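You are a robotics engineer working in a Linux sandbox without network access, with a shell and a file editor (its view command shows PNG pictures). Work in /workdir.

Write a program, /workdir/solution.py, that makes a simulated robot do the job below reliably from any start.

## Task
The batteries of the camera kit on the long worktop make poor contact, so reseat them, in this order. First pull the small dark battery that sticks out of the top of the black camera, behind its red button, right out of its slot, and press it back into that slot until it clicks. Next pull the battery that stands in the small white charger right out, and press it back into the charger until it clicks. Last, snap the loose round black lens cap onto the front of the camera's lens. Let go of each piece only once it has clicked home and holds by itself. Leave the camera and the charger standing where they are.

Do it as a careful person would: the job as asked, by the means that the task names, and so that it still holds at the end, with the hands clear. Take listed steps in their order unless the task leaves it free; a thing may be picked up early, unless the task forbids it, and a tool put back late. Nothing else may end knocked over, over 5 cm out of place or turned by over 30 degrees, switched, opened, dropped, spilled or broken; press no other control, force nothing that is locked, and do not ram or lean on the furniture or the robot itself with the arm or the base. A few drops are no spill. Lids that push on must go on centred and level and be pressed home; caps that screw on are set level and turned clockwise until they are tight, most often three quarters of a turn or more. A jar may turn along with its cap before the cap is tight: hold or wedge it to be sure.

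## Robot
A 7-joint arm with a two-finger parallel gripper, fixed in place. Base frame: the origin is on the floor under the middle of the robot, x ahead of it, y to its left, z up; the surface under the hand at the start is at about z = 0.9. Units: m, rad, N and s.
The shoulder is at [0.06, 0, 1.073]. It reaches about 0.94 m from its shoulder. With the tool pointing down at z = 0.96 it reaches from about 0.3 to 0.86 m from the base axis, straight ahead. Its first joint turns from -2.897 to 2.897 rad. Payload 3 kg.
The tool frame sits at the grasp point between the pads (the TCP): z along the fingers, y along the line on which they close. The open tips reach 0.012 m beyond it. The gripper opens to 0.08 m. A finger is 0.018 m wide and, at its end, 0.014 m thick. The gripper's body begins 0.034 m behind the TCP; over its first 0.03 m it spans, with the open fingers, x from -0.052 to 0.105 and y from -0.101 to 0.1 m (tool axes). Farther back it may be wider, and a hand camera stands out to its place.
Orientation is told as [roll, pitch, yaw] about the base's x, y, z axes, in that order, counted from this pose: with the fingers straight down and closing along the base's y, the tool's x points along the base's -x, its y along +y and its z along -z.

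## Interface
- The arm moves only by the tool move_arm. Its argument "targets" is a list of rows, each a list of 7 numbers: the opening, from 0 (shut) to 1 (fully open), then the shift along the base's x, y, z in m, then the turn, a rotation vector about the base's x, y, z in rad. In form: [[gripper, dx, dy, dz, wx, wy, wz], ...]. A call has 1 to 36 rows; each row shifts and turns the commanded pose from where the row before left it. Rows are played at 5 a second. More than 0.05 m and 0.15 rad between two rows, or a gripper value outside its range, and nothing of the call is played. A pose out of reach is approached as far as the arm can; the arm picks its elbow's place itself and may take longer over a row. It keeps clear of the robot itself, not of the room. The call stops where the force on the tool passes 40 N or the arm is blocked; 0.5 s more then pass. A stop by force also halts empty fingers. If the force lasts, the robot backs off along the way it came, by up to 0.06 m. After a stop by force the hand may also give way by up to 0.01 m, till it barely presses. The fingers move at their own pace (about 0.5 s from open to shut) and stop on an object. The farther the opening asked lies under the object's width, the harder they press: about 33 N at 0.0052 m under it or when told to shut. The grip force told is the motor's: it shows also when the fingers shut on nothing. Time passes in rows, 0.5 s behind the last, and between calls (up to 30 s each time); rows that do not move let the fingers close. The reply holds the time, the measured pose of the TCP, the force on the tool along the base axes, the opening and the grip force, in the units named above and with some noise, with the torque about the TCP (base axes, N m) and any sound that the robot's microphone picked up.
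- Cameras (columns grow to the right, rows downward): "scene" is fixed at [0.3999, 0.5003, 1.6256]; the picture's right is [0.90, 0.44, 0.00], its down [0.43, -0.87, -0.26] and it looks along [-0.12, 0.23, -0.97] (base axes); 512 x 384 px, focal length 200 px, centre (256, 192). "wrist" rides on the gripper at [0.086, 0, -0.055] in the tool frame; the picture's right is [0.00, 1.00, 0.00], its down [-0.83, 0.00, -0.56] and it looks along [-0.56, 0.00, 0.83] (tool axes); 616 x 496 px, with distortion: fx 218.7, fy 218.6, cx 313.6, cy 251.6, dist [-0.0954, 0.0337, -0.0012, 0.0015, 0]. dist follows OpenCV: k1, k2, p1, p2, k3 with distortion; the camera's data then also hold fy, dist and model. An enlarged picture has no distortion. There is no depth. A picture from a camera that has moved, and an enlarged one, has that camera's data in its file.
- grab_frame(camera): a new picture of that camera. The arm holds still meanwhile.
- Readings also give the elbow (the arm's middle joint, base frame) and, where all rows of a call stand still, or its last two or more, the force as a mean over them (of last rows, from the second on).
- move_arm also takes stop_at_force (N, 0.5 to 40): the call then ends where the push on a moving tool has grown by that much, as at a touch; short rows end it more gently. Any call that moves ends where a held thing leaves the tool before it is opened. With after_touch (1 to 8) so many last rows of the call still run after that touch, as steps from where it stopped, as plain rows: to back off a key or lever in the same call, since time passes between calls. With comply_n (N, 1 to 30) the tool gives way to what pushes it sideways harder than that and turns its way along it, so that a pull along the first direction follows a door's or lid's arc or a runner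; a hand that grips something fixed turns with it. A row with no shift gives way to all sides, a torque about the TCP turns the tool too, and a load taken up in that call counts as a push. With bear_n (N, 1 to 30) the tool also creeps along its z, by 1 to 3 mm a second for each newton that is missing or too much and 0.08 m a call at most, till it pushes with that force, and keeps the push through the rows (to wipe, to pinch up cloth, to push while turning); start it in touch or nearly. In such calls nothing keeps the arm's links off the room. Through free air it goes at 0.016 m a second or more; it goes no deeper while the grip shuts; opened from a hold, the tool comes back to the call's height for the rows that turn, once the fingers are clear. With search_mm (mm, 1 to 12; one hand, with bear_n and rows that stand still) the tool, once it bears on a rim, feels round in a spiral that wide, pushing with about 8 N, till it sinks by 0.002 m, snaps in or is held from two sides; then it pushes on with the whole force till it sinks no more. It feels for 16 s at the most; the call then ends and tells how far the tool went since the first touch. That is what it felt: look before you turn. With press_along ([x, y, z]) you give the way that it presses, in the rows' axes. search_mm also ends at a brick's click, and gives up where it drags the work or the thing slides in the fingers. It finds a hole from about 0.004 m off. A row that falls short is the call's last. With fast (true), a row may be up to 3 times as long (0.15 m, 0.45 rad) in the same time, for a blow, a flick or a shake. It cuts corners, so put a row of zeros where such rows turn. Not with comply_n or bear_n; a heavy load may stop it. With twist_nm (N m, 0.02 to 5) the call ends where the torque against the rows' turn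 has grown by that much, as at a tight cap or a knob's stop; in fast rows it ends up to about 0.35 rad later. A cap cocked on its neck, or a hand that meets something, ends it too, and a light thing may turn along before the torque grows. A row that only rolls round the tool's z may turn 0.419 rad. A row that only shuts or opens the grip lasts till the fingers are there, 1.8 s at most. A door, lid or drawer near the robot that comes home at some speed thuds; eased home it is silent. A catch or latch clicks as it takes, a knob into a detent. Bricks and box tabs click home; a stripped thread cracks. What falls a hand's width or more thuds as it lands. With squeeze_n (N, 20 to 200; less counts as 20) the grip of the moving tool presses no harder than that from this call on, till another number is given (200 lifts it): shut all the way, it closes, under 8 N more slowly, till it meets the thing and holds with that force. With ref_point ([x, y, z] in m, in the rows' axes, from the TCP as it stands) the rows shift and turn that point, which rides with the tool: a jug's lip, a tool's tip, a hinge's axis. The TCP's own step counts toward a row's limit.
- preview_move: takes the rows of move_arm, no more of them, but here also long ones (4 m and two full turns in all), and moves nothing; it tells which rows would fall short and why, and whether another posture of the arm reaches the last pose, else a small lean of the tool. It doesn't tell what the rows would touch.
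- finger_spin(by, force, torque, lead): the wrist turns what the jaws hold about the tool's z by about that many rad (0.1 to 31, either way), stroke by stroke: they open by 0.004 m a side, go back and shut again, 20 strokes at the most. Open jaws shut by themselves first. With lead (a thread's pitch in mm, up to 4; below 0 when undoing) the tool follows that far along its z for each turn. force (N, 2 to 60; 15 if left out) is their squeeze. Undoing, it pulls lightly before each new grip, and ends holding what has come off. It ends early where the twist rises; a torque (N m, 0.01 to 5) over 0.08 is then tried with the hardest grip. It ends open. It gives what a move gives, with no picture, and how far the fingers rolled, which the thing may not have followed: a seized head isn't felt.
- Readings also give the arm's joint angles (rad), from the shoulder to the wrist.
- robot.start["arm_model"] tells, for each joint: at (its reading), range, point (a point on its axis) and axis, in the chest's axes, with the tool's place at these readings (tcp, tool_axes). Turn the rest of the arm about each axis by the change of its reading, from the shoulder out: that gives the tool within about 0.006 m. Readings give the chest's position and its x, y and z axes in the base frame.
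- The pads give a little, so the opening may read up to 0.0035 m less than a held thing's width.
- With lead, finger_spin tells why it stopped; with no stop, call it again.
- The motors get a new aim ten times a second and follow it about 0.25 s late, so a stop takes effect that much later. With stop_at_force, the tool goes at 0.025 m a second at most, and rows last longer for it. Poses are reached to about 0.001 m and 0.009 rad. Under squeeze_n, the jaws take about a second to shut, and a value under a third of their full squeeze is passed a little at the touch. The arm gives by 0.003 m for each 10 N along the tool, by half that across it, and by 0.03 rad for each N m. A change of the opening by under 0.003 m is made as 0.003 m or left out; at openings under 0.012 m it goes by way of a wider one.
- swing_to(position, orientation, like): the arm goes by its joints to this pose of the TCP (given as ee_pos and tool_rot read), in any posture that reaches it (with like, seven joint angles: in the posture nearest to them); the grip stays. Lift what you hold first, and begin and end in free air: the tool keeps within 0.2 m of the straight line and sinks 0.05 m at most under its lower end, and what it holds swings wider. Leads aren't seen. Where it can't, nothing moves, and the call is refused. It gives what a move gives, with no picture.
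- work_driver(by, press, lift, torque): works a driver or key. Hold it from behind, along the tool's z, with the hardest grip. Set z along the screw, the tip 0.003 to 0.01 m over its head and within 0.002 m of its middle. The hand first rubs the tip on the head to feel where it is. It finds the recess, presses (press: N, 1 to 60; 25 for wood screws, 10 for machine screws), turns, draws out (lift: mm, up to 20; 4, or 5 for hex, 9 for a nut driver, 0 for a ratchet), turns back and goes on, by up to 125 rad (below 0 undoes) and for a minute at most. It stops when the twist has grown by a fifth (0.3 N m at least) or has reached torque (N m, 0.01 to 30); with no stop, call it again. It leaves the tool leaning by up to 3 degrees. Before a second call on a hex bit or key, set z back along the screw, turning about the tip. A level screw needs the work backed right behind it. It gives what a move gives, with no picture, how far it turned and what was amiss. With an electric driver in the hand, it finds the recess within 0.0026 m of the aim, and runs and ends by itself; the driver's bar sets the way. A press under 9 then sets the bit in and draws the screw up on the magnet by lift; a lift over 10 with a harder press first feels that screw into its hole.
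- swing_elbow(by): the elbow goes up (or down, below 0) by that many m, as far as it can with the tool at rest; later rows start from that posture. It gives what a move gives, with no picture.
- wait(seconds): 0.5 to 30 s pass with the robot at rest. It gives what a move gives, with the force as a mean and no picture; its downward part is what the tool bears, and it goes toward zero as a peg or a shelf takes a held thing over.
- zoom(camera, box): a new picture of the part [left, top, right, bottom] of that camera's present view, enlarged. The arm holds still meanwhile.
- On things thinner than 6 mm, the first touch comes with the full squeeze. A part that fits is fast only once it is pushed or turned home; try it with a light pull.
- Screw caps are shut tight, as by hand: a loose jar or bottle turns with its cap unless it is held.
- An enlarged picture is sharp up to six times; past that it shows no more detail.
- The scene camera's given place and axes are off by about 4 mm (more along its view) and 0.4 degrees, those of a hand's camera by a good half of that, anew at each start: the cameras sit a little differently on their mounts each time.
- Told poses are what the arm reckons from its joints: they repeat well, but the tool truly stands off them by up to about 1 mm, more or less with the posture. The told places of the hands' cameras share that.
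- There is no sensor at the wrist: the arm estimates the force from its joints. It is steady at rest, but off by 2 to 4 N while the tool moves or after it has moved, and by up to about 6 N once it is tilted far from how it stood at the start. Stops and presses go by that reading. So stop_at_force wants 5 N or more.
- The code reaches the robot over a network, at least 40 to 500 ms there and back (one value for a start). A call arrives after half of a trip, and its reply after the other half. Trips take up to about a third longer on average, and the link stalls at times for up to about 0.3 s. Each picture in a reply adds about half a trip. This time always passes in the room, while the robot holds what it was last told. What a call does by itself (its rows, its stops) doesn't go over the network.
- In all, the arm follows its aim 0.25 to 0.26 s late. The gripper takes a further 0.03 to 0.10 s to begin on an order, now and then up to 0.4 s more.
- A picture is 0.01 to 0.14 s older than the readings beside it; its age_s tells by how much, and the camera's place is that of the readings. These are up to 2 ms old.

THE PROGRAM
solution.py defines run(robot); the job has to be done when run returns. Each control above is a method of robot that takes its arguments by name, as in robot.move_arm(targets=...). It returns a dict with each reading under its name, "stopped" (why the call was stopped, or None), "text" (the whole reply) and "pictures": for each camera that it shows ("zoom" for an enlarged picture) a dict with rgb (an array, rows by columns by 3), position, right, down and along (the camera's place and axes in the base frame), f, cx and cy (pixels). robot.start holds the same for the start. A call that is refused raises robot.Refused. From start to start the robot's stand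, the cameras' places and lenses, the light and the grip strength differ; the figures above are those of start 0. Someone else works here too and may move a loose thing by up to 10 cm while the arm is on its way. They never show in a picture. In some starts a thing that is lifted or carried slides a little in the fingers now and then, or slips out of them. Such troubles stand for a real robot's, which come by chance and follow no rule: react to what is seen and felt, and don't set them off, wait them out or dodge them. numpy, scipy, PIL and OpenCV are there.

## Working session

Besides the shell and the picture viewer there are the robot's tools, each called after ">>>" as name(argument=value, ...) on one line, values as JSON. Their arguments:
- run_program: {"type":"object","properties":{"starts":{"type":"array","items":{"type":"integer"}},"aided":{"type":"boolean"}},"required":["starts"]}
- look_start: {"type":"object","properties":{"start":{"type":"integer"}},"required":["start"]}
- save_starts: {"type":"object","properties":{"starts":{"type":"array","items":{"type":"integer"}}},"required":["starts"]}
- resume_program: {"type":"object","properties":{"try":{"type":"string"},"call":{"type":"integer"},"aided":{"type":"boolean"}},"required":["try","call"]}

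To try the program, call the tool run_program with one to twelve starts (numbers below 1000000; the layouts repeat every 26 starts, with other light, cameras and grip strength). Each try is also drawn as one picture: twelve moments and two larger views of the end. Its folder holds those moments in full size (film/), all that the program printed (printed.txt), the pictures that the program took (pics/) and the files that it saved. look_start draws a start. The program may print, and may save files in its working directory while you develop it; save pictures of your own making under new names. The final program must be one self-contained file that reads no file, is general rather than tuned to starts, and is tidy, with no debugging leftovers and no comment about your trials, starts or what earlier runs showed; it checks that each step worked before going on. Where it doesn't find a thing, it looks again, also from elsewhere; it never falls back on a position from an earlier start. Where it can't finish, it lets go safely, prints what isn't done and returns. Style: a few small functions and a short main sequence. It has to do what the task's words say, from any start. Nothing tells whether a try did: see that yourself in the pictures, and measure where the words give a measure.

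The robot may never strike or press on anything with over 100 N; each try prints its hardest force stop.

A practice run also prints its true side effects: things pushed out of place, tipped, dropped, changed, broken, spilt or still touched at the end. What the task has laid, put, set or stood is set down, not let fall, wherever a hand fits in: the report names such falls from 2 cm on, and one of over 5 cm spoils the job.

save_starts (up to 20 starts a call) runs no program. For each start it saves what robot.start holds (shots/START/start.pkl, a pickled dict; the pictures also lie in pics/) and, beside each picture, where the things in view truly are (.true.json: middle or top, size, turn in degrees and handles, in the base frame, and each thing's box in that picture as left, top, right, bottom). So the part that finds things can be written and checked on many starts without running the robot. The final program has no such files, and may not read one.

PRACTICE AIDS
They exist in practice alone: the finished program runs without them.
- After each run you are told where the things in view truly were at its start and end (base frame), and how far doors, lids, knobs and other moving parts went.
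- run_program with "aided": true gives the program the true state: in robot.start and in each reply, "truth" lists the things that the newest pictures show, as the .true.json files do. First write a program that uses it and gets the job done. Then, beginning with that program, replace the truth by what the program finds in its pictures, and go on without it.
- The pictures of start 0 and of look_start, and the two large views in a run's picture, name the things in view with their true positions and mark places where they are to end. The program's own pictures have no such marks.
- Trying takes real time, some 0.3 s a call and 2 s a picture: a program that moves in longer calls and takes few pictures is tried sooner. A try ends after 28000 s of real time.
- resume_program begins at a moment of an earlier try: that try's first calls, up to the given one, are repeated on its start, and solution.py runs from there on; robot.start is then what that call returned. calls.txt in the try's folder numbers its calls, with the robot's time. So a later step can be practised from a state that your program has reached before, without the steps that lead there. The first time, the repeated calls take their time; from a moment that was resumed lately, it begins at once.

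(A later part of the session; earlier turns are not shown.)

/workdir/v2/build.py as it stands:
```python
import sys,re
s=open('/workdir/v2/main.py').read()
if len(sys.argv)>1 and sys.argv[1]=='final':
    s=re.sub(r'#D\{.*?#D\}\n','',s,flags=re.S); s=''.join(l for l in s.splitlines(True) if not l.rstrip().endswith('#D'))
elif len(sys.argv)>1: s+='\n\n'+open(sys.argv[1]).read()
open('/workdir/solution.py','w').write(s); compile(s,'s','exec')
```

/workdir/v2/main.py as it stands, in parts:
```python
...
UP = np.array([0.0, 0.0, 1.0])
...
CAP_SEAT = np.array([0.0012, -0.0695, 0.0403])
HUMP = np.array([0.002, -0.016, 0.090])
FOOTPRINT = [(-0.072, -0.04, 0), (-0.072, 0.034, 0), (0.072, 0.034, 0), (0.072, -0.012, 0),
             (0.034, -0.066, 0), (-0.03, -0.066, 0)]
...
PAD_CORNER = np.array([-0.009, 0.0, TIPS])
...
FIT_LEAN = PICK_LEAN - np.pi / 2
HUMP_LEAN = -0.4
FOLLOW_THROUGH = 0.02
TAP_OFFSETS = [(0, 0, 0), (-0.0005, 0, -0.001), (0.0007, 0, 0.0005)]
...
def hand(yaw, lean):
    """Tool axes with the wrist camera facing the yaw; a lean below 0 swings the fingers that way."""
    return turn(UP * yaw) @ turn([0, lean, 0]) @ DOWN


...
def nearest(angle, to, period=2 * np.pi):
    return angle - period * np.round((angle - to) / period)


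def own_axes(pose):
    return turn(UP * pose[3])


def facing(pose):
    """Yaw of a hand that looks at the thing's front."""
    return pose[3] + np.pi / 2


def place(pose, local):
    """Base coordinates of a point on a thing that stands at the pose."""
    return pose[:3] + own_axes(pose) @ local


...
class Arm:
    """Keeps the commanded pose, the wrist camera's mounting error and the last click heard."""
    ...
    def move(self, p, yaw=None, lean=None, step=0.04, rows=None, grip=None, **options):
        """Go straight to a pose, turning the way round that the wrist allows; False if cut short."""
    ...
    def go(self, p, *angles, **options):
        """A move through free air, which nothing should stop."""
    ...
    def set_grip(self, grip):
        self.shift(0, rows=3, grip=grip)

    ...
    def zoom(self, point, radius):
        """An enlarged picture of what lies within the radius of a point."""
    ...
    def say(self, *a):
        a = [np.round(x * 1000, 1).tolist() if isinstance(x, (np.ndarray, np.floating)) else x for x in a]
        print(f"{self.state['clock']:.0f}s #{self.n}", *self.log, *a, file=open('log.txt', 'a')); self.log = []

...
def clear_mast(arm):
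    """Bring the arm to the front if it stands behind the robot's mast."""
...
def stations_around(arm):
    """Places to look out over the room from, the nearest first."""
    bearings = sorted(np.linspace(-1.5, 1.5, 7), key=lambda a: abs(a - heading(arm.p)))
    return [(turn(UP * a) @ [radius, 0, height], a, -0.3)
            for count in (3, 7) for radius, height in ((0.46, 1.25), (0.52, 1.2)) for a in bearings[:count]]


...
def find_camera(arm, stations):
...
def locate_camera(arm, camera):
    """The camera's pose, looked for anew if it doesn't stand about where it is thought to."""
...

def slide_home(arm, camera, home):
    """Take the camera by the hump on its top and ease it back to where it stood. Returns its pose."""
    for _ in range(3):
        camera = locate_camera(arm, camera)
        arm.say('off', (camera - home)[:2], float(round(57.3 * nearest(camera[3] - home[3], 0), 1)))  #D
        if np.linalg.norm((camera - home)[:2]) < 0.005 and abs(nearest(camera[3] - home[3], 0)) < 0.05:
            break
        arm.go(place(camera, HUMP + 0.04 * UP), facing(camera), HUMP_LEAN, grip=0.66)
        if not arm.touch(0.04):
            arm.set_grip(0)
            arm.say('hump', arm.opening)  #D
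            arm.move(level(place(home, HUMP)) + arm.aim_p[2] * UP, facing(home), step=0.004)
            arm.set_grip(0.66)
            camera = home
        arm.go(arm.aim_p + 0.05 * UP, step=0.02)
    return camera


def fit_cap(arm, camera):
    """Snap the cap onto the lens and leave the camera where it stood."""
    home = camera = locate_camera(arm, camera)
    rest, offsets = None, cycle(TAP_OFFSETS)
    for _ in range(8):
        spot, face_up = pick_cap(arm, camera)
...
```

>>> run_program(starts=[69,68,0,6], aided=true)

```text
start 69: the program ran to its end; ended at 505 s after 273 calls; force stops 0; side effects: none; picture: runs/074_start69/film.png
truly, at the start (base frame, m): camera middle [0.31, 0.726, 0.948], turned 0.0 degrees; battery charger middle [0.1, 0.776, 0.921], turned 0.0 degrees; lens focus ring middle [0.312, 0.682, 0.937], turned to 0.0 degrees (shut 0.0, open 90.0); shutter button middle [0.258, 0.699, 0.973], slid to -0.0 (shut 0.0, open 0.002); camera power button middle [0.258, 0.722, 0.973], slid to -0.0 (shut 0.0, open 0.002); camera battery middle [0.261, 0.749, 0.962], turned 0.0 degrees; mode dial middle [0.354, 0.737, 0.978], turned to 0.0 degrees (shut 0.0, open 200.0); spare battery middle [0.1, 0.782, 0.947], turned 0.0 degrees; lens cap middle [0.5, 0.55, 0.905], turned 0.0 degrees
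truly, at the end (base frame, m): camera middle [0.316, 0.751, 0.948], turned -3.0 degrees; battery charger middle [0.1, 0.776, 0.921], turned 0.0 degrees; lens focus ring middle [0.316, 0.707, 0.937], turned to 0.0 degrees (shut 0.0, open 90.0); shutter button middle [0.263, 0.727, 0.973], slid to -0.0 (shut 0.0, open 0.002); camera power button middle [0.264, 0.749, 0.973], slid to -0.0 (shut 0.0, open 0.002); mode dial middle [0.361, 0.76, 0.978], turned to 0.0 degrees (shut 0.0, open 200.0); camera battery middle [0.268, 0.777, 0.962], turned -3.0 degrees; spare battery middle [0.1, 0.782, 0.947], turned 0.0 degrees; lens cap middle [0.5, 0.55, 0.905], turned 0.0 degrees; top drawer middle [0.368, 0.578, 0.769], slid to 0.0 (shut 0.0, open 0.475); teaspoon middle [0.58, 0.66, 0.907], turned 10.0 degrees; battery charger cord middle [0.119, 0.95, 0.935]; battery charger plug middle [0.13, 1.051, 1.07], turned 0.0 degrees; kettle base plug middle [0.52, 1.051, 1.07], turned 0.0 degrees; kettle base cord middle [0.582, 0.998, 0.93]; jar of chickpeas middle [0.214, 0.999, 1.342], turned 17.0 degrees
truly, parts that move: lens focus ring turns from 0 (shut) to 90 (open) degrees: 0 at the start, 0 to 0 on the way, 0 at the end; shutter button slides from 0 (shut) to 2 (open) mm: -0 at the start, -0 to -0 on the way, -0 at the end; camera power button slides from 0 (shut) to 2 (open) mm: -0 at the start, -0 to -0 on the way, -0 at the end; mode dial turns from 0 (shut) to 200 (open) degrees: 0 at the start, 0 to 0 on the way, 0 at the end; top drawer slides from 0 (shut) to 475 (open) mm: 0 at the start, 0 to 0 on the way, 0 at the end; second drawer slides from 0 (shut) to 475 (open) mm: 0 at the start, 0 to 0 on the way, 0 at the end

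start 68: the program ran to its end; ended at 570 s after 279 calls; force stops 1, the hardest at 40 N; side effects: none; picture: runs/074_start68/film.png
truly, at the start (base frame, m): camera middle [0.676, -0.36, 0.948], turned -90.0 degrees; battery charger middle [0.726, -0.15, 0.921], turned -90.0 degrees; lens focus ring middle [0.632, -0.362, 0.937], turned to 0.0 degrees (shut 0.0, open 90.0); shutter button middle [0.649, -0.308, 0.973], slid to -0.0 (shut 0.0, open 0.002); spare battery middle [0.732, -0.15, 0.947], turned -90.0 degrees; camera battery middle [0.699, -0.311, 0.962], turned -90.0 degrees
truly, at the end (base frame, m): camera middle [0.701, -0.36, 0.948], turned -93.0 degrees; battery charger middle [0.726, -0.15, 0.921], turned -90.0 degrees; lens focus ring middle [0.657, -0.36, 0.937], turned to 0.4 degrees (shut 0.0, open 90.0); shutter button middle [0.677, -0.307, 0.973], slid to -0.0 (shut 0.0, open 0.002); mode dial middle [0.71, -0.404, 0.978], turned to 0.0 degrees (shut 0.0, open 200.0); camera power button middle [0.7, -0.308, 0.973], slid to -0.0 (shut 0.0, open 0.002); camera battery middle [0.727, -0.312, 0.962], turned -93.0 degrees; spare battery middle [0.732, -0.15, 0.947], turned -90.0 degrees; lens cap middle [0.5, -0.55, 0.905], turned -90.0 degrees; top drawer middle [0.528, -0.418, 0.769], slid to 0.0 (shut 0.0, open 0.475); teaspoon middle [0.61, -0.63, 0.907], turned -80.0 degrees; battery charger cord middle [0.9, -0.169, 0.935]; battery charger plug middle [1.001, -0.18, 1.07], turned -90.0 degrees; kettle base plug middle [1.001, -0.57, 1.07], turned -90.0 degrees; kettle base cord middle [0.948, -0.632, 0.93]; jar of chickpeas middle [0.949, -0.264, 1.342], turned -73.0 degrees
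truly, parts that move: lens focus ring turns from 0 (shut) to 90 (open) degrees: 0 at the start, 0 to 0.4 on the way, 0.4 at the end; shutter button slides from 0 (shut) to 2 (open) mm: -0 at the start, -0 to -0 on the way, -0 at the end; mode dial turns from 0 (shut) to 200 (open) degrees: 0 at the start, 0 to 0 on the way, 0 at the end; top drawer slides from 0 (shut) to 475 (open) mm: 0 at the start, 0 to 0 on the way, 0 at the end; camera power button slides from 0 (shut) to 2 (open) mm: -0 at the start, -0 to -0 on the way, -0 at the end; second drawer slides from 0 (shut) to 475 (open) mm: 0 at the start, 0 to 0 on the way, 0 at the end

start 0: the program ran to its end; ended at 529 s after 301 calls; force stops 0; side effects: none; picture: runs/074_start0/film.png
truly, at the start (base frame, m): camera middle [0.36, 0.626, 0.948], turned 0.0 degrees; battery charger middle [0.15, 0.676, 0.921], turned 0.0 degrees; lens focus ring middle [0.362, 0.582, 0.937], turned to 0.0 degrees (shut 0.0, open 90.0); shutter button middle [0.308, 0.599, 0.973], slid to -0.0 (shut 0.0, open 0.002); camera power button middle [0.308, 0.622, 0.973], slid to -0.0 (shut 0.0, open 0.002); camera battery middle [0.311, 0.649, 0.962], turned 0.0 degrees; mode dial middle [0.404, 0.637, 0.978], turned to 0.0 degrees (shut 0.0, open 200.0); spare battery middle [0.15, 0.682, 0.947], turned 0.0 degrees
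truly, at the end (base frame, m): camera middle [0.366, 0.659, 0.948], turned 3.0 degrees; battery charger middle [0.15, 0.676, 0.921], turned 0.0 degrees; lens focus ring middle [0.37, 0.615, 0.937], turned to 10.1 degrees (shut 0.0, open 90.0); shutter button middle [0.316, 0.63, 0.973], slid to -0.0 (shut 0.0, open 0.002); camera power button middle [0.314, 0.653, 0.973], slid to -0.0 (shut 0.0, open 0.002); mode dial middle [0.409, 0.672, 0.978], turned to 0.0 degrees (shut 0.0, open 200.0); camera battery middle [0.316, 0.68, 0.962], turned 3.0 degrees; spare battery middle [0.15, 0.682, 0.947], turned 0.0 degrees; lens cap middle [0.55, 0.45, 0.905], turned 0.0 degrees; teaspoon middle [0.63, 0.56, 0.907], turned 10.0 degrees; battery charger cord middle [0.169, 0.85, 0.935]; battery charger plug middle [0.18, 0.951, 1.07], turned 0.0 degrees; kettle base plug middle [0.57, 0.951, 1.07], turned 0.0 degrees; kettle base cord middle [0.632, 0.898, 0.93]; jar of chickpeas middle [0.264, 0.899, 1.342], turned 17.0 degrees; kettle middle [0.777, 0.75, 1.014], turned 180.0 degrees
truly, parts that move: lens focus ring turns from 0 (shut) to 90 (open) degrees: 0 at the start, 0 to 10.1 on the way, 10.1 at the end; shutter button slides from 0 (shut) to 2 (open) mm: -0 at the start, -0 to -0 on the way, -0 at the end; camera power button slides from 0 (shut) to 2 (open) mm: -0 at the start, -0 to -0 on the way, -0 at the end; mode dial turns from 0 (shut) to 200 (open) degrees: 0 at the start, 0 to 0 on the way, 0 at the end; top drawer slides from 0 (shut) to 475 (open) mm: 0 at the start, 0 to 0 on the way, 0 at the end

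start 6: the program ran to its end; ended at 536 s after 287 calls; force stops 0; side effects: none; picture: runs/074_start6/film.png
truly, at the start (base frame, m): camera middle [0.31, 0.726, 0.948], turned 0.0 degrees; battery charger middle [0.1, 0.776, 0.921], turned 0.0 degrees; lens focus ring middle [0.312, 0.682, 0.937], turned to 0.0 degrees (shut 0.0, open 90.0)
truly, at the end (base frame, m): camera middle [0.311, 0.748, 0.948], turned 0.0 degrees; battery charger middle [0.1, 0.776, 0.921], turned 0.0 degrees; lens focus ring middle [0.313, 0.704, 0.937], turned to 1.4 degrees (shut 0.0, open 90.0); shutter button middle [0.259, 0.721, 0.973], slid to -0.0 (shut 0.0, open 0.002); mode dial middle [0.355, 0.759, 0.978], turned to 0.0 degrees (shut 0.0, open 200.0); camera power button middle [0.259, 0.744, 0.973], slid to -0.0 (shut 0.0, open 0.002); camera battery middle [0.262, 0.772, 0.962], turned 0.0 degrees; spare battery middle [0.1, 0.782, 0.947], turned 0.0 degrees; lens cap middle [0.5, 0.55, 0.905], turned 0.0 degrees; top drawer middle [0.368, 0.578, 0.769], slid to 0.0 (shut 0.0, open 0.475); teaspoon middle [0.58, 0.66, 0.907], turned 10.0 degrees; battery charger cord middle [0.119, 0.95, 0.935]; battery charger plug middle [0.13, 1.051, 1.07], turned 0.0 degrees; kettle base plug middle [0.52, 1.051, 1.07], turned 0.0 degrees; kettle base cord middle [0.582, 0.998, 0.93]; jar of chickpeas middle [0.214, 0.999, 1.342], turned 17.0 degrees
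truly, parts that move: lens focus ring turns from 0 (shut) to 90 (open) degrees: 0 at the start, 0 to 1.6 on the way, 1.4 at the end; shutter button slides from 0 (shut) to 2 (open) mm: -0 at the start, -0 to -0 on the way, -0 at the end; mode dial turns from 0 (shut) to 200 (open) degrees: 0 at the start, 0 to 0 on the way, 0 at the end; top drawer slides from 0 (shut) to 475 (open) mm: 0 at the start, 0 to 0 on the way, 0 at the end; camera power button slides from 0 (shut) to 2 (open) mm: -0 at the start, -0 to -0 on the way, -0 at the end; second drawer slides from 0 (shut) to 475 (open) mm: 0 at the start, 0 to 0 on the way, 0 at the end
```

```bash
cd /workdir/v2; for d in ../runs/074_start*; do echo $d; grep -v ' lens ' $d/log.txt | sed -E 's/^[0-9]+s #[0-9]+ //' | tr '\n' ';' | cut -c1-1500; echo; grep -c left $d/log.txt; done
```

```text
../runs/074_start0
survey 1.5 [-0.0, 0.5, 0.1, -0.4, 1.3, 1.2] err[ 0.7 -0.5]/0.2;examine camera [308.0, 618.9, 975.3] True;off [-0.1, -48.5] 4.8;hump 0.0397;off [1.0, -0.1] 0.6;off [0.7, 48.5] -4.3;hump 0.0394;off [0.5, 27.4] -2.0;hump 0.0394;off [1.2, 28.8] -2.6;hump 0.0394;off [-4.7, -6.0] -2.1;hump 0.0392;off [0.7, -0.3] -0.1;off [7.7, 29.0] -1.2;hump 0.0386;off [-0.3, 15.5] -9.7;hump 0.0389;off [-1.3, 5.3] -0.2;hump 0.0389;off [-5.7, -26.9] -1.5;hump 0.0392;off [0.1, 0.4] 0.3;off [5.4, 32.7] 0.8;hump 0.0386;off [7.9, 23.7] -2.5;hump 0.0386;off [4.1, 12.9] -1.7;hump 0.0389;off [9.5, -39.0] -0.3;hump 0.0386;off [1.2, -0.7] 0.2;off [-6.7, 41.6] 0.7;hump 0.0386;off [-3.6, 34.4] 0.2;hump 0.0383;off [-2.1, 35.7] 0.1;hump 0.0381;off [3.0, -17.8] 0.3;hump 0.0383;off [0.7, -0.0] 0.6;off [-2.3, 43.3] -2.2;hump 0.0378;off [-0.0, 28.7] -3.1;hump 0.0378;off [0.9, 26.7] -4.1;hump 0.0381;off [2.4, 5.9] -1.2;hump 0.0375;off [1.2, 0.1] 0.3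;off [0.5, 24.0] -1.1;hump 0.0375;off [3.9, 24.6] -2.0;hump 0.0378;off [4.9, 19.6] -1.2;hump 0.037;off [12.9, -8.5] -7.3;hump 0.0373;off [0.3, -0.4] 0.3;off [-4.6, 27.4] 3.8;hump 0.0373;off [-2.4, 22.5] -0.6;hump 0.037;off [2.3, 23.3] 3.2;hump 0.0311;off [6.7, -15.2] -29.0;hump 0.03;off [4.0, 1.7] -7.5;hump 0.0302;off [6.0, 3.0] -6.8;hump 0.0289;off [13.3, 44.1] 4.2;hump 0.0308;off [4.7, 45.2] 1.4;hump 0.0294;off [6.4, 37.4] -0.7;hump 0.03;DONE;

1
../runs/074_start6
survey 2.2 [-2.3, 4.4, 0.2, -2.4, 0.5, 0.9] err[-0.6  0.8]/0.3;examine camera [253.6, 714.8, 975.3] True;off [0.4, -48.6] 4.9;hump 0.0389;off [1.3, -0.8] 0.7;off [0.9, 47.8] -4.2;hump 0.0389;off [1.7, 58.1] 4.8;hump 0.0385;off [2.0, 29.6] -3.0;hump 0.0389;off [-5.3, -2.1] -1.4;hump 0.0387;off [-0.6, -0.1] 0.2;off [6.6, 29.3] -0.9;hump 0.0385;off [6.4, 25.6] -2.5;hump 0.0389;off [5.2, 23.1] -2.6;hump 0.0382;off [-0.8, -13.6] -3.0;hump 0.0384;off [0.2, -0.0] 0.1;off [5.2, 32.1] 0.8;hump 0.0379;off [5.1, 28.5] -2.8;hump 0.0382;off [3.5, 22.5] -3.4;hump 0.0379;off [13.6, -18.7] -3.8;hump 0.0376;off [0.4, -0.9] 0.3;off [-7.5, 41.8] 0.8;hump 0.0379;off [-0.7, 51.4] 1.1;hump 0.0394;off [0.6, 24.0] -2.5;hump 0.0394;off [-2.4, -17.2] -16.1;hump 0.0385;off [-0.3, 0.1] 0.8;off [-2.9, 43.7] -1.9;hump 0.0389;off [-3.4, 20.1] -1.6;hump 0.0389;off [-3.1, 22.2] -3.5;hump 0.0385;off [-4.0, -3.7] -1.3;hump 0.0379;off [-1.5, 0.3] 0.1;off [-2.3, 24.3] -1.2;hump 0.0385;off [-2.5, 23.1] -2.8;hump 0.0384;off [-2.9, 21.9] -2.3;hump 0.0382;off [0.1, -6.0] -6.4;hump 0.0382;off [-1.5, -0.5] -0.0;off [-5.8, 27.5] 3.5;hump 0.0382;off [-2.7, 23.8] -2.6;hump 0.0381;off [-5.2, 23.9] -0.8;hump 0.0379;off [3.3, -12.8] -6.9;hump 0.0379;off [-0.6, -0.7] -0.5;off [-4.5, 33.7] 6.2;hump 0.0379;off [0.4, 29.5] -2.6;hump 0.0379;off [-0.2, 27.3] -3.6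;hump 0.0376;[slide_home:stopped in row 7: the held thing left the tool; the commanded pose is ] DONE;

2
../runs/074_start68
survey 1.5 [-0.8, 0.4, -3.1, -1.9, -0.7, -0.3] err[-0.6  0.7]/-0.1;examine camera [670.0, -304.3, 975.3] True;off [-48.5, 0.2] 4.8;hump 0.0396;off [-0.5, 1.1] -0.1;off [47.9, 0.7] -5.0;hump 0.0392;off [32.9, 4.1] 0.9;hump 0.0392;off [26.3, 1.6] -2.2;hump 0.0392;off [-6.3, 9.4] -1.5;hump 0.0392;off [0.4, 0.4] 0.3;off [29.9, -6.8] -0.7;hump 0.0392;off [16.7, -3.9] -2.2;hump 0.0392;off [15.0, -2.3] -1.2;hump 0.0388;off [-17.3, 2.7] -2.5;hump 0.0384;off [-0.7, -0.4] -0.1;off [31.6, -5.8] 0.5;hump 0.0384;off [29.5, -6.4] -3.6;hump 0.0384;off [24.2, -6.0] -3.2;hump 0.0384;off [-19.9, -13.3] -3.1;hump 0.038;off [-0.7, -0.2] 0.2;off [41.8, 7.3] 0.8;hump 0.0384;off [28.5, 2.3] -1.1;hump 0.038;off [29.7, 0.0] -3.3;hump 0.038;off [-20.6, 0.6] 5.3;hump 0.0376;off [-0.0, 0.7] 0.0;off [43.7, 3.4] -2.7;hump 0.038;off [41.0, -3.2] 0.9;hump 0.0388;off [27.8, -1.1] -2.5;hump 0.0388;off [0.1, 0.3] -1.8;off [24.0, 1.1] -2.9;hump 0.0392;off [22.1, 2.7] -2.4;hump 0.0388;off [18.4, 3.0] -1.5;hump 0.0384;off [-11.9, -2.9] -5.8;hump 0.0384;off [-0.4, -0.7] 0.3;off [27.3, 4.1] 3.6;hump 0.0384;off [23.7, -3.3] -5.7;hump 0.0388;off [23.5, -0.3] -1.9;hump 0.0392;off [-8.7, -4.7] -8.6;hump 0.0392;off [-0.2, 0.7] -0.2;off [34.0, 4.4] 6.5;hump 0.0388;off [28.5, -5.3] -4.7;hump 0.0396;off [28.9, -3.0] -2.9;hump 0.0392;DONE;

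2
../runs/074_start69
survey 1.3 [1.2, 0.4, -2.6, -0.1, -0.2, -0.5] err[-0.7  0.2]/0.4;examine camera [258.0, 719.8, 975.3] True;off [0.3, -48.9] 4.9;hump 0.0386;off [0.3, 0.1] 1.0;off [0.3, 48.8] -4.0;hump 0.0389;off [0.4, 22.8] -1.4;hump 0.0392;off [3.7, 24.6] -3.5;hump 0.0389;off [-1.4, -5.6] -1.4;hump 0.0386;off [1.5, -0.8] 0.2;off [8.7, 28.5] -0.9;hump 0.0389;off [2.2, 6.6] -0.3;hump 0.0386;off [0.9, 0.9] -0.2;off [-4.2, -31.2] -0.9;hump 0.0384;off [0.3, -0.0] 0.5;off [5.4, 32.2] 1.1;hump 0.0384;off [6.0, 26.1] -2.9;hump 0.0378;off [9.1, 27.3] -2.4;hump 0.0378;off [11.8, -25.5] -1.8;hump 0.0378;off [0.9, 0.2] 0.3;off [-6.7, 42.9] 0.8;hump 0.0381;off [-2.2, 39.6] -3.4;hump 0.0392;off [-1.7, 21.1] -2.1;hump 0.0392;off [1.8, -22.5] 0.9;hump 0.0392;off [0.4, -0.9] 0.2;off [-2.7, 42.9] -2.6;hump 0.0386;off [-1.2, 24.1] -1.9;hump 0.0389;off [-0.4, 23.4] -2.0;hump 0.0384;off [0.0, 2.9] -1.2;off [-0.4, 26.5] -2.5;hump 0.0381;off [-0.5, 26.3] -2.5;hump 0.0386;off [-0.8, 24.0] -2.2;hump 0.0384;off [4.6, -4.8] -5.1;hump 0.0384;off [-0.2, 0.2] 0.3;off [-5.1, 28.0] 3.7;hump 0.0381;off [-0.6, 25.4] -2.8;hump 0.0381;off [-0.6, 27.0] -3.6;hump 0.0378;off [6.6, -11.0] -7.0;hump 0.0389;off [1.1, -0.8] 0.2;off [-2.5, 33.7] 6.7;hump 0.0386;off [6.0, 27.1] -1.3;hump 0.0389;off [4.8, 24.3] -2.9;hump 0.0386;DONE;

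2
```

```bash
cd /workdir/v2; python - <<'E'
import json,glob,numpy as np
rows=[]
for f in sorted(glob.glob('../runs/0[67]*_start*/taps2.txt')):
    rs=[json.loads(l) for l in open(f)]
    if not rs: continue
    home=np.array(rs[0]['cam0']['centre'][:2]); y0=rs[0]['cam0']['yaw']
    for r in rs:
        if 'drag' in r:
            rows.append((f.split('/')[2],np.linalg.norm(np.array(r['cam1']['centre'][:2])-home)*1000,abs(r['cam1']['yaw']-y0),r['late'],r['drag'],r['dz']*1000,r['du']*1000))
print(len(rows))
for lo,hi in((0,18),(18,28),(28,40),(40,100)):
    for late in (False,True):
        s=[r for r in rows if lo<=r[1]<hi and bool(r[3])==late]
        print(lo,hi,'late' if late else 'direct',len(s),sum(not r[4] for r in s))
print([ (r[0],round(r[1]),r[2],r[3],round(r[5],1)) for r in rows if not r[4]])
E
grep -h -A12 '"lens focus ring"' ../shots/1000/pics/*.true.json | tr -d ' \n' | cut -c1-600; echo; grep -n -A32 'def fit_cap' main_062.py
```

```text
{"time_s":0.0,"things":[{"name":"camera","centre":[0.36,0.626,0.948],"size":[0.151,0.082,0.096],"yaw":0.0,"tilt":0,"foot_top_z":[0.9,0.996],"box":[179,225,221,271]},{"name":"batterycharger","centre":[0.15,0.676,0.921],"size":[0.072,0.08,0.043],"yaw":0.0,"tilt":0,"foot_top_z":[0.9,0.943],"box":[201,297,235,335]},{"name":"lensfocusring","centre":[0.362,0.582,0.937],"handles":[[0.362,0.587,0.937]],"moves":"turns","axis":[0.0,-1.0,0.0],"pivot":[0.362,0.599,0.937],"now":0.0,"shut_open":[0.0,90.0],"box":[202,229,220,248]},{"name":"shutterbutton","centre":[0.308,0.599,0.973],"handles":[[0.308,0.599,0

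688:def fit_cap(arm, camera):
689-    """Snap the cap onto the lens and leave the camera where it stood."""
690-    home = None
691-    for _ in range(10):
692-        seen = aim_at_lens(arm, camera)
693-        if seen is None:
694-            camera = find_camera(arm, stations_by(camera))
695-            continue
696-        camera, home = seen, seen if home is None else home
697-        if not (holds_cap(arm) or pick_cap(arm, camera)):
698-            continue
699-        tap_on(arm, camera)
700-        drawn = draw_back(arm, camera, home) if arm.latched else camera
701-        if not arm.latched:
702-            arm.go(arm.aim_p - 0.03 * own_axes(camera)[:, 1], step=0.015)
703-        elif cap_stays_on(arm, drawn):
704-            return
705-    raise Failed('the cap did not snap on')
706-
707-
708-# ---------------------------------------------------------------- the job
709-
710-def let_go(arm):
711-    """Set down whatever is held and take the hand clear."""
712-    if arm.grip == 0 and arm.opening > 0.005:
713-        arm.touch(arm.p[2] - TABLE)
714-    arm.set_grip(min(1, arm.opening / 0.08 + 0.1))
715-    for _ in range(2):
716-        arm.move(level(arm.aim_p) + max(arm.aim_p[2], TABLE + 0.125) * UP, step=0.02)
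717-
718-
719-def run(robot):
720-    arm = Arm(robot)Traceback (most recent call last):
  File "<stdin>", line 6, in <module>
KeyError: 'cam0'
```

```bash
cd /workdir/v2; python - <<'E'
import json,glob,numpy as np
rows=[]
for f in sorted(glob.glob('../runs/0[67]*_start*/taps2.txt')):
    rs=[json.loads(l) for l in open(f)]
    if not rs or 'cam0' not in rs[0]: continue
    home=np.array(rs[0]['cam0']['centre'][:2]); y0=rs[0]['cam0']['yaw']
    for r in rs:
        if 'drag' in r:
            rows.append((f.split('/')[2],np.linalg.norm(np.array(r['cam1']['centre'][:2])-home)*1000,abs(r['cam1']['yaw']-y0),r['late'],r['drag'],r['dz']*1000,r['du']*1000))
print(len(rows))
for lo,hi in((0,18),(18,28),(28,40),(40,100)):
    for late in (False,True):
        s=[r for r in rows if lo<=r[1]<hi and bool(r[3])==late]
        print(lo,hi,'late' if late else 'direct',len(s),sum(not r[4] for r in s))
print([ (r[0],round(r[1]),r[2],r[3],round(r[5],1)) for r in rows if not r[4]])
E
grep -n -A22 'def draw_back' main_062.py;  grep -n -A14 'def cap_stays_on' main_062.py
```

```text
145
0 18 direct 30 3
0 18 late 2 0
18 28 direct 44 11
18 28 late 3 3
28 40 direct 18 7
28 40 late 4 3
40 100 direct 37 12
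40 100 late 7 7
[('066_start46', 20, 2.0, None, -0.4), ('066_start48', 29, 0.0, 'down', -0.4), ('066_start48', 52, 2.0, None, -0.1), ('066_start48', 47, 3.0, None, -0.4), ('066_start48', 35, 1.0, None, 0.4), ('067_start46', 28, 1.0, None, 0.2), ('067_start46', 24, 1.0, None, 1.0), ('067_start46', 20, 1.0, None, 0.2), ('067_start46', 28, 0.0, None, 0.1), ('067_start46', 55, 0.0, None, 1.1), ('067_start46', 11, 0.0, None, 1.1), ('067_start48', 19, 0.0, None, 0.4), ('067_start48', 27, 1.0, None, -0.5), ('067_start48', 28, 0.0, None, -0.5), ('067_start48', 48, 1.0, None, 1.2), ('067_start48', 60, 1.0, 'up', -0.1), ('067_start48', 69, 0.0, None, 0.1), ('067_start49', 17, 0.0, None, -0.5), ('067_start49', 38, 0.0, None, -0.2), ('067_start56', 18, 1.0, None, 0.4), ('067_start56', 50, 4.0, None, 0.6), ('067_start56', 35, 3.0, 'down', -0.2), ('067_start56', 65, 4.0, 'wait', -0.1), ('067_start56', 20, 2.0, None, 1.1), ('067_start56', 34, 3.0, 'yaw+', 1.0), ('067_start56', 36, 1.0, None, 0.5), ('067_start56', 59, 2.0, 'up', -0.5), ('069_start0', 53, 8.0, None, -0.9), ('069_start1', 13, 1.0, None, 1.1), ('069_start1', 47, 4.0, None, 0.1), ('069_start1', 60, 4.0, None, 0.1), ('069_start3', 24, 2.0, 'up', 1.0), ('069_start8', 20, 0.0, 'up', -0.4), ('069_start8', 23, 1.0, None, -0.7), ('070_start0', 22, 3.0, None, 1.1), ('070_start0', 47, 5.0, None, 2.1), ('070_start1', 18, 0.0, None, -0.7), ('070_start1', 51, 6.0, 'up', 2.0), ('070_start1', 25, 1.0, None, 2.2), ('070_start4', 49, 10.0, 'up', 0.7), ('070_start4', 52, 6.0, None, 0.8), ('070_start4', 51, 4.0, None, -0.5), ('070_start7', 47, 10.0, 'up', 1.4), ('070_start9', 39, 5.0, None, 1.1), ('070_start9', 20, 1.0, 'up', 2.2), ('070_start9', 55, 6.0, 'up', -0.6)]
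669:def draw_back(arm, camera, home):
670-    """Draw the camera by its cap to where it stood before the push; returns its pose."""
671-    ahead = own_axes(camera)[:, 1]
672-    arm.shift(0.001 * UP)
673-    arm.shift(ahead * ((tcp_at_seat(home) - arm.p) @ ahead), rows=6)
674-    return camera + np.append(ahead * ((home - camera)[:3] @ ahead), 0)
675-
676-
677-def cap_stays_on(arm, camera):
678-    """Let go of the cap and see whether it sits on the lens."""
679-    seat, frame = place(camera, CAP_SEAT), own_axes(camera)
680-    arm.set_grip(0.9)
681-    arm.go(arm.aim_p - 0.04 * frame[:, 1], step=0.015)
682-    word = find_print(arm.zoom(seat, 0.05), CAP_WORD, seat, frame @ turn([np.pi / 2, 0, 0]), 0.012)
683-    arm.say('on', None if word is None else own_axes(camera).T @ (word[0] - seat), arm.latched)  #D
684-    arm.go(arm.aim_p + 0.15 * UP)
685-    return arm.latched and word is not None
686-
687-
688-def fit_cap(arm, camera):
689-    """Snap the cap onto the lens and leave the camera where it stood."""
690-    home = None
691-    for _ in range(10):
677:def cap_stays_on(arm, camera):
678-    """Let go of the cap and see whether it sits on the lens."""
679-    seat, frame = place(camera, CAP_SEAT), own_axes(camera)
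680-    arm.set_grip(0.9)
681-    arm.go(arm.aim_p - 0.04 * frame[:, 1], step=0.015)
682-    word = find_print(arm.zoom(seat, 0.05), CAP_WORD, seat, frame @ turn([np.pi / 2, 0, 0]), 0.012)
683-    arm.say('on', None if word is None else own_axes(camera).T @ (word[0] - seat), arm.latched)  #D
684-    arm.go(arm.aim_p + 0.15 * UP)
685-    return arm.latched and word is not None
686-
687-
688-def fit_cap(arm, camera):
689-    """Snap the cap onto the lens and leave the camera where it stood."""
690-    home = None
691-    for _ in range(10):
```

```bash
cd /workdir/v2; cat > t10.py <<'E'
def run(robot):
    arm=Arm(robot); clear_mast(arm)
    camera=find_camera(arm, stations_around(arm))
    arm.go(place(camera, [0, -0.12, 0.2]))
    camera=home=locate_camera(arm,camera)
    R=hand(facing(camera),FIT_LEAN)
    at=lambda y: place(camera,[0.002,y,0.039])-R@PAD_CORNER
    arm.go(at(-0.08)+0.03*UP,facing(camera),FIT_LEAN,grip=0.9); arm.go(at(-0.075))
    for y in (-0.058,-0.054,-0.050,-0.046,-0.043,-0.040,-0.037):
        arm.go(at(y),rows=2); f0=arm.state['force']; arm.set_grip(0); o=arm.opening; f=arm.state['force']
        arm.zoom(place(camera,[0,-0.05,0.037]),0.06)
        print(y,o,f0,f,np.round(1000*own_axes(camera).T@(arm.p-at(y)),1),arm.truth['camera']['centre'],arm.truth['camera']['yaw'],arm.truth['lens focus ring'].get('now'))
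        arm.set_grip(0.9)
E
python build.py t10.py
```

```text
(no output)
```

>>> run_program(starts=[0], aided=true)

```text
start 0: the program ran to its end; ended at 52 s after 45 calls; force stops 0; side effects: none; picture: runs/075_start0/film.png
truly, at the start (base frame, m): camera middle [0.36, 0.626, 0.948], turned 0.0 degrees; battery charger middle [0.15, 0.676, 0.921], turned 0.0 degrees; lens focus ring middle [0.362, 0.582, 0.937], turned to 0.0 degrees (shut 0.0, open 90.0); shutter button middle [0.308, 0.599, 0.973], slid to -0.0 (shut 0.0, open 0.002); camera power button middle [0.308, 0.622, 0.973], slid to -0.0 (shut 0.0, open 0.002); camera battery middle [0.311, 0.649, 0.962], turned 0.0 degrees; mode dial middle [0.404, 0.637, 0.978], turned to 0.0 degrees (shut 0.0, open 200.0); spare battery middle [0.15, 0.682, 0.947], turned 0.0 degrees
truly, at the end (base frame, m): camera middle [0.369, 0.655, 0.948], turned 23.0 degrees; battery charger middle [0.15, 0.676, 0.921], turned 0.0 degrees; lens focus ring middle [0.387, 0.615, 0.937], turned to 9.7 degrees (shut 0.0, open 90.0); shutter button middle [0.331, 0.61, 0.973], slid to -0.0 (shut 0.0, open 0.002); camera battery middle [0.314, 0.657, 0.962], turned 23.0 degrees; mode dial middle [0.405, 0.682, 0.978], turned to 0.0 degrees (shut 0.0, open 200.0); lens cap middle [0.55, 0.45, 0.905], turned 0.0 degrees; spare battery middle [0.15, 0.682, 0.947], turned 0.0 degrees; teaspoon middle [0.63, 0.56, 0.907], turned 10.0 degrees; battery charger cord middle [0.169, 0.85, 0.935]; kettle base cord middle [0.632, 0.898, 0.93]; battery charger plug middle [0.18, 0.951, 1.07], turned 0.0 degrees; kettle base plug middle [0.57, 0.951, 1.07], turned 0.0 degrees
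truly, parts that move: lens focus ring turns from 0 (shut) to 90 (open) degrees: 0 at the start, 0 to 9.7 on the way, 9.7 at the end; shutter button slides from 0 (shut) to 2 (open) mm: -0 at the start, -0 to -0 on the way, -0 at the end; camera power button slides from 0 (shut) to 2 (open) mm: -0 at the start, -0 to -0 on the way, -0 at the end; mode dial turns from 0 (shut) to 200 (open) degrees: 0 at the start, 0 to 0 on the way, 0 at the end; top drawer slides from 0 (shut) to 475 (open) mm: 0 at the start, 0 to 0 on the way, 0 at the end
-0.058 0.0 [0.5, -1.6, -0.7] [0.8, -0.9, -0.7] [-0.1 -1.1 -0. ] [0.363, 0.63, 0.948] 5.0 1.2
-0.054 0.0 [0.7, -1.8, -0.1] [1.4, -1.6, 0.0] [-0.4 -1.2 -0.3] [0.372, 0.64, 0.948] 19.0 3.9
-0.05 0.0 [0.9, -1.3, -0.7] [0.8, -1.3, -0.7] [ 0.1 -1.  -0.4] [0.371, 0.641, 0.948] 18.0 4.8
-0.046 0.0 [1.1, -0.6, -1.4] [1.3, -0.5, -1.9] [-0.1 -1.  -0.3] [0.371, 0.653, 0.948] 25.0 7.6
-0.043 0.0 [0.8, -0.4, -1.5] [0.8, -0.3, -1.5] [ 0.1 -1.  -0.2] [0.371, 0.653, 0.948] 25.0 7.6
-0.04 0.0 [0.9, -0.3, -2.5] [0.8, -0.4, -2.4] [ 0.1 -1.1 -0.2] [0.371, 0.653, 0.948] 25.0 7.6
-0.037 0.0 [0.1, -0.1, -2.1] [0.8, -1.2, -2.5] [ 0.3 -1.1  0.1] [0.368, 0.654, 0.948] 22.0 9.5
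```

```bash
cd /workdir/v2; cat > t10.py <<'E'
def run(robot):
    arm=Arm(robot); clear_mast(arm)
    camera=find_camera(arm, stations_around(arm))
    arm.go(place(camera, [0, -0.12, 0.2]))
    for y in (-0.042,-0.046,-0.039,-0.050):
        camera=locate_camera(arm,camera)
        R=hand(facing(camera),FIT_LEAN)
        at=lambda y: place(camera,[0.002,y,0.039])-R@PAD_CORNER
        arm.go(at(-0.08)+0.03*UP,facing(camera),FIT_LEAN,grip=0.9); arm.go(at(-0.075))
        arm.go(at(y),step=0.01); f0=arm.state['force']; arm.set_grip(0); o=arm.opening; f=arm.state['force']
        arm.zoom(place(camera,[0,-0.05,0.037]),0.06)
        print(y,o,f0,f,np.round(1000*own_axes(camera).T@(arm.p-at(y)),1),np.round(camera,3),arm.truth['camera']['centre'],arm.truth['camera']['yaw'],arm.truth['lens focus ring'].get('now'))
        arm.set_grip(0.9); arm.go(at(-0.08))
E
python build.py t10.py
```

```text
(no output)
```

>>> run_program(starts=[0], aided=true)

```text
start 0: the program ran to its end; ended at 55 s after 49 calls; force stops 0; side effects: none; picture: runs/076_start0/film.png
truly, at the start (base frame, m): camera middle [0.36, 0.626, 0.948], turned 0.0 degrees; battery charger middle [0.15, 0.676, 0.921], turned 0.0 degrees; lens focus ring middle [0.362, 0.582, 0.937], turned to 0.0 degrees (shut 0.0, open 90.0); shutter button middle [0.308, 0.599, 0.973], slid to -0.0 (shut 0.0, open 0.002); camera power button middle [0.308, 0.622, 0.973], slid to -0.0 (shut 0.0, open 0.002); camera battery middle [0.311, 0.649, 0.962], turned 0.0 degrees; mode dial middle [0.404, 0.637, 0.978], turned to 0.0 degrees (shut 0.0, open 200.0); spare battery middle [0.15, 0.682, 0.947], turned 0.0 degrees
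truly, at the end (base frame, m): camera middle [0.362, 0.627, 0.948], turned 2.0 degrees; battery charger middle [0.15, 0.676, 0.921], turned 0.0 degrees; lens focus ring middle [0.366, 0.583, 0.937], turned to 1.4 degrees (shut 0.0, open 90.0); shutter button middle [0.311, 0.598, 0.973], slid to -0.0 (shut 0.0, open 0.002); mode dial middle [0.406, 0.64, 0.978], turned to 0.0 degrees (shut 0.0, open 200.0); camera battery middle [0.312, 0.649, 0.962], turned 2.0 degrees; lens cap middle [0.55, 0.45, 0.905], turned 0.0 degrees; spare battery middle [0.15, 0.682, 0.947], turned 0.0 degrees; teaspoon middle [0.63, 0.56, 0.907], turned 10.0 degrees; battery charger cord middle [0.169, 0.85, 0.935]
truly, parts that move: lens focus ring turns from 0 (shut) to 90 (open) degrees: 0 at the start, 0 to 1.4 on the way, 1.4 at the end; shutter button slides from 0 (shut) to 2 (open) mm: -0 at the start, -0 to -0 on the way, -0 at the end; camera power button slides from 0 (shut) to 2 (open) mm: -0 at the start, -0 to -0 on the way, -0 at the end; mode dial turns from 0 (shut) to 200 (open) degrees: 0 at the start, 0 to 0 on the way, 0 at the end; top drawer slides from 0 (shut) to 475 (open) mm: 0 at the start, 0 to 0 on the way, 0 at the end
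-0.042 0.0591 [1.1, -1.7, -1.9] [1.0, -1.8, -2.4] [ 0.4 -1.  -0.4] [0.36  0.625 0.9   0.004] [0.36, 0.626, 0.948] 0.0 0.1
-0.046 0.0589 [-0.3, -1.3, -2.1] [0.0, -1.8, -1.9] [ 0.9 -0.9 -0.6] [0.361 0.626 0.9   0.012] [0.361, 0.626, 0.948] 1.0 0.7
-0.039 0.0591 [0.2, -1.1, -3.0] [0.9, -1.4, -2.3] [ 0.7 -1.4 -0.4] [0.361 0.626 0.9   0.023] [0.362, 0.627, 0.948] 2.0 1.2
-0.05 0.0586 [0.9, -1.1, -2.4] [1.1, -1.2, -2.3] [ 0.5 -1.3 -0.4] [0.362 0.626 0.9   0.033] [0.362, 0.627, 0.948] 2.0 1.4
```

```bash
cd /workdir/v2; python - <<'E'
s=open('main.py').read()
def rep(a,b):
    global s
    assert s.count(a)==1,(s.count(a),a)
    s=s.replace(a,b)
rep("HUMP = np.array([0.002, -0.016, 0.090])\n","BARREL = np.array([0.0015, -0.039, 0.039])\n")
rep("HUMP_LEAN = -0.4\n","")
i=s.index("def slide_home"); j=s.index("def fit_cap")
s=s[:i]+'''def slide_home(arm, camera, home):
    """Take the standing camera by its lens barrel and slide it back to where it stood. Returns its pose."""
    def tcp(pose, offset=(0, 0, 0)):
        return place(pose, BARREL + offset) - hand(facing(pose), FIT_LEAN) @ PAD_CORNER

    for _ in range(3):
        camera = locate_camera(arm, camera)
        arm.say('off', (camera - home)[:2], float(round(57.3 * nearest(camera[3] - home[3], 0), 1)))  #D
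        if np.linalg.norm((camera - home)[:2]) < 0.005 and abs(nearest(camera[3] - home[3], 0)) < 0.06:
            break
        arm.go(tcp(camera, [0, -0.045, 0.03]), facing(camera), FIT_LEAN, grip=0.9)
        arm.go(tcp(camera, [0, -0.04, 0]))
        arm.go(tcp(camera), step=0.01)
        arm.set_grip(0)
        arm.say('barrel', arm.opening)  #D
        arm.move(tcp(home), facing(home), step=0.004)
        arm.set_grip(0.9)
        arm.go(tcp(home, [0, -0.045, 0.01]), step=0.015)
        camera = home
    return camera


'''+s[j:]
open('main.py','w').write(s)
E
cat > t10.py <<'E'
def run(robot):
    try: run2(robot)
    except Failed as e: print('failed',e)
def run2(robot):
    arm=Arm(robot); clear_mast(arm)
    camera=find_camera(arm, stations_around(arm))
    rng=np.random.default_rng(1)
    arm.go(place(camera, [0, -0.12, 0.2]))
    fit_cap(arm,camera)
    camera=home=locate_camera(arm,camera)
    for k in range(6):
        away=np.append(place(home,[rng.uniform(-.008,.008),rng.uniform(.02,.06),0]),home[3]+rng.uniform(-.12,.12))
        arm.say('AWAY'); camera=slide_home(arm,camera,away); arm.say('BACK'); camera=slide_home(arm,camera,home)
        if not arm.latched: break
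    arm.say('DONE')
E
python build.py t10.py
```

```text
(no output)
```

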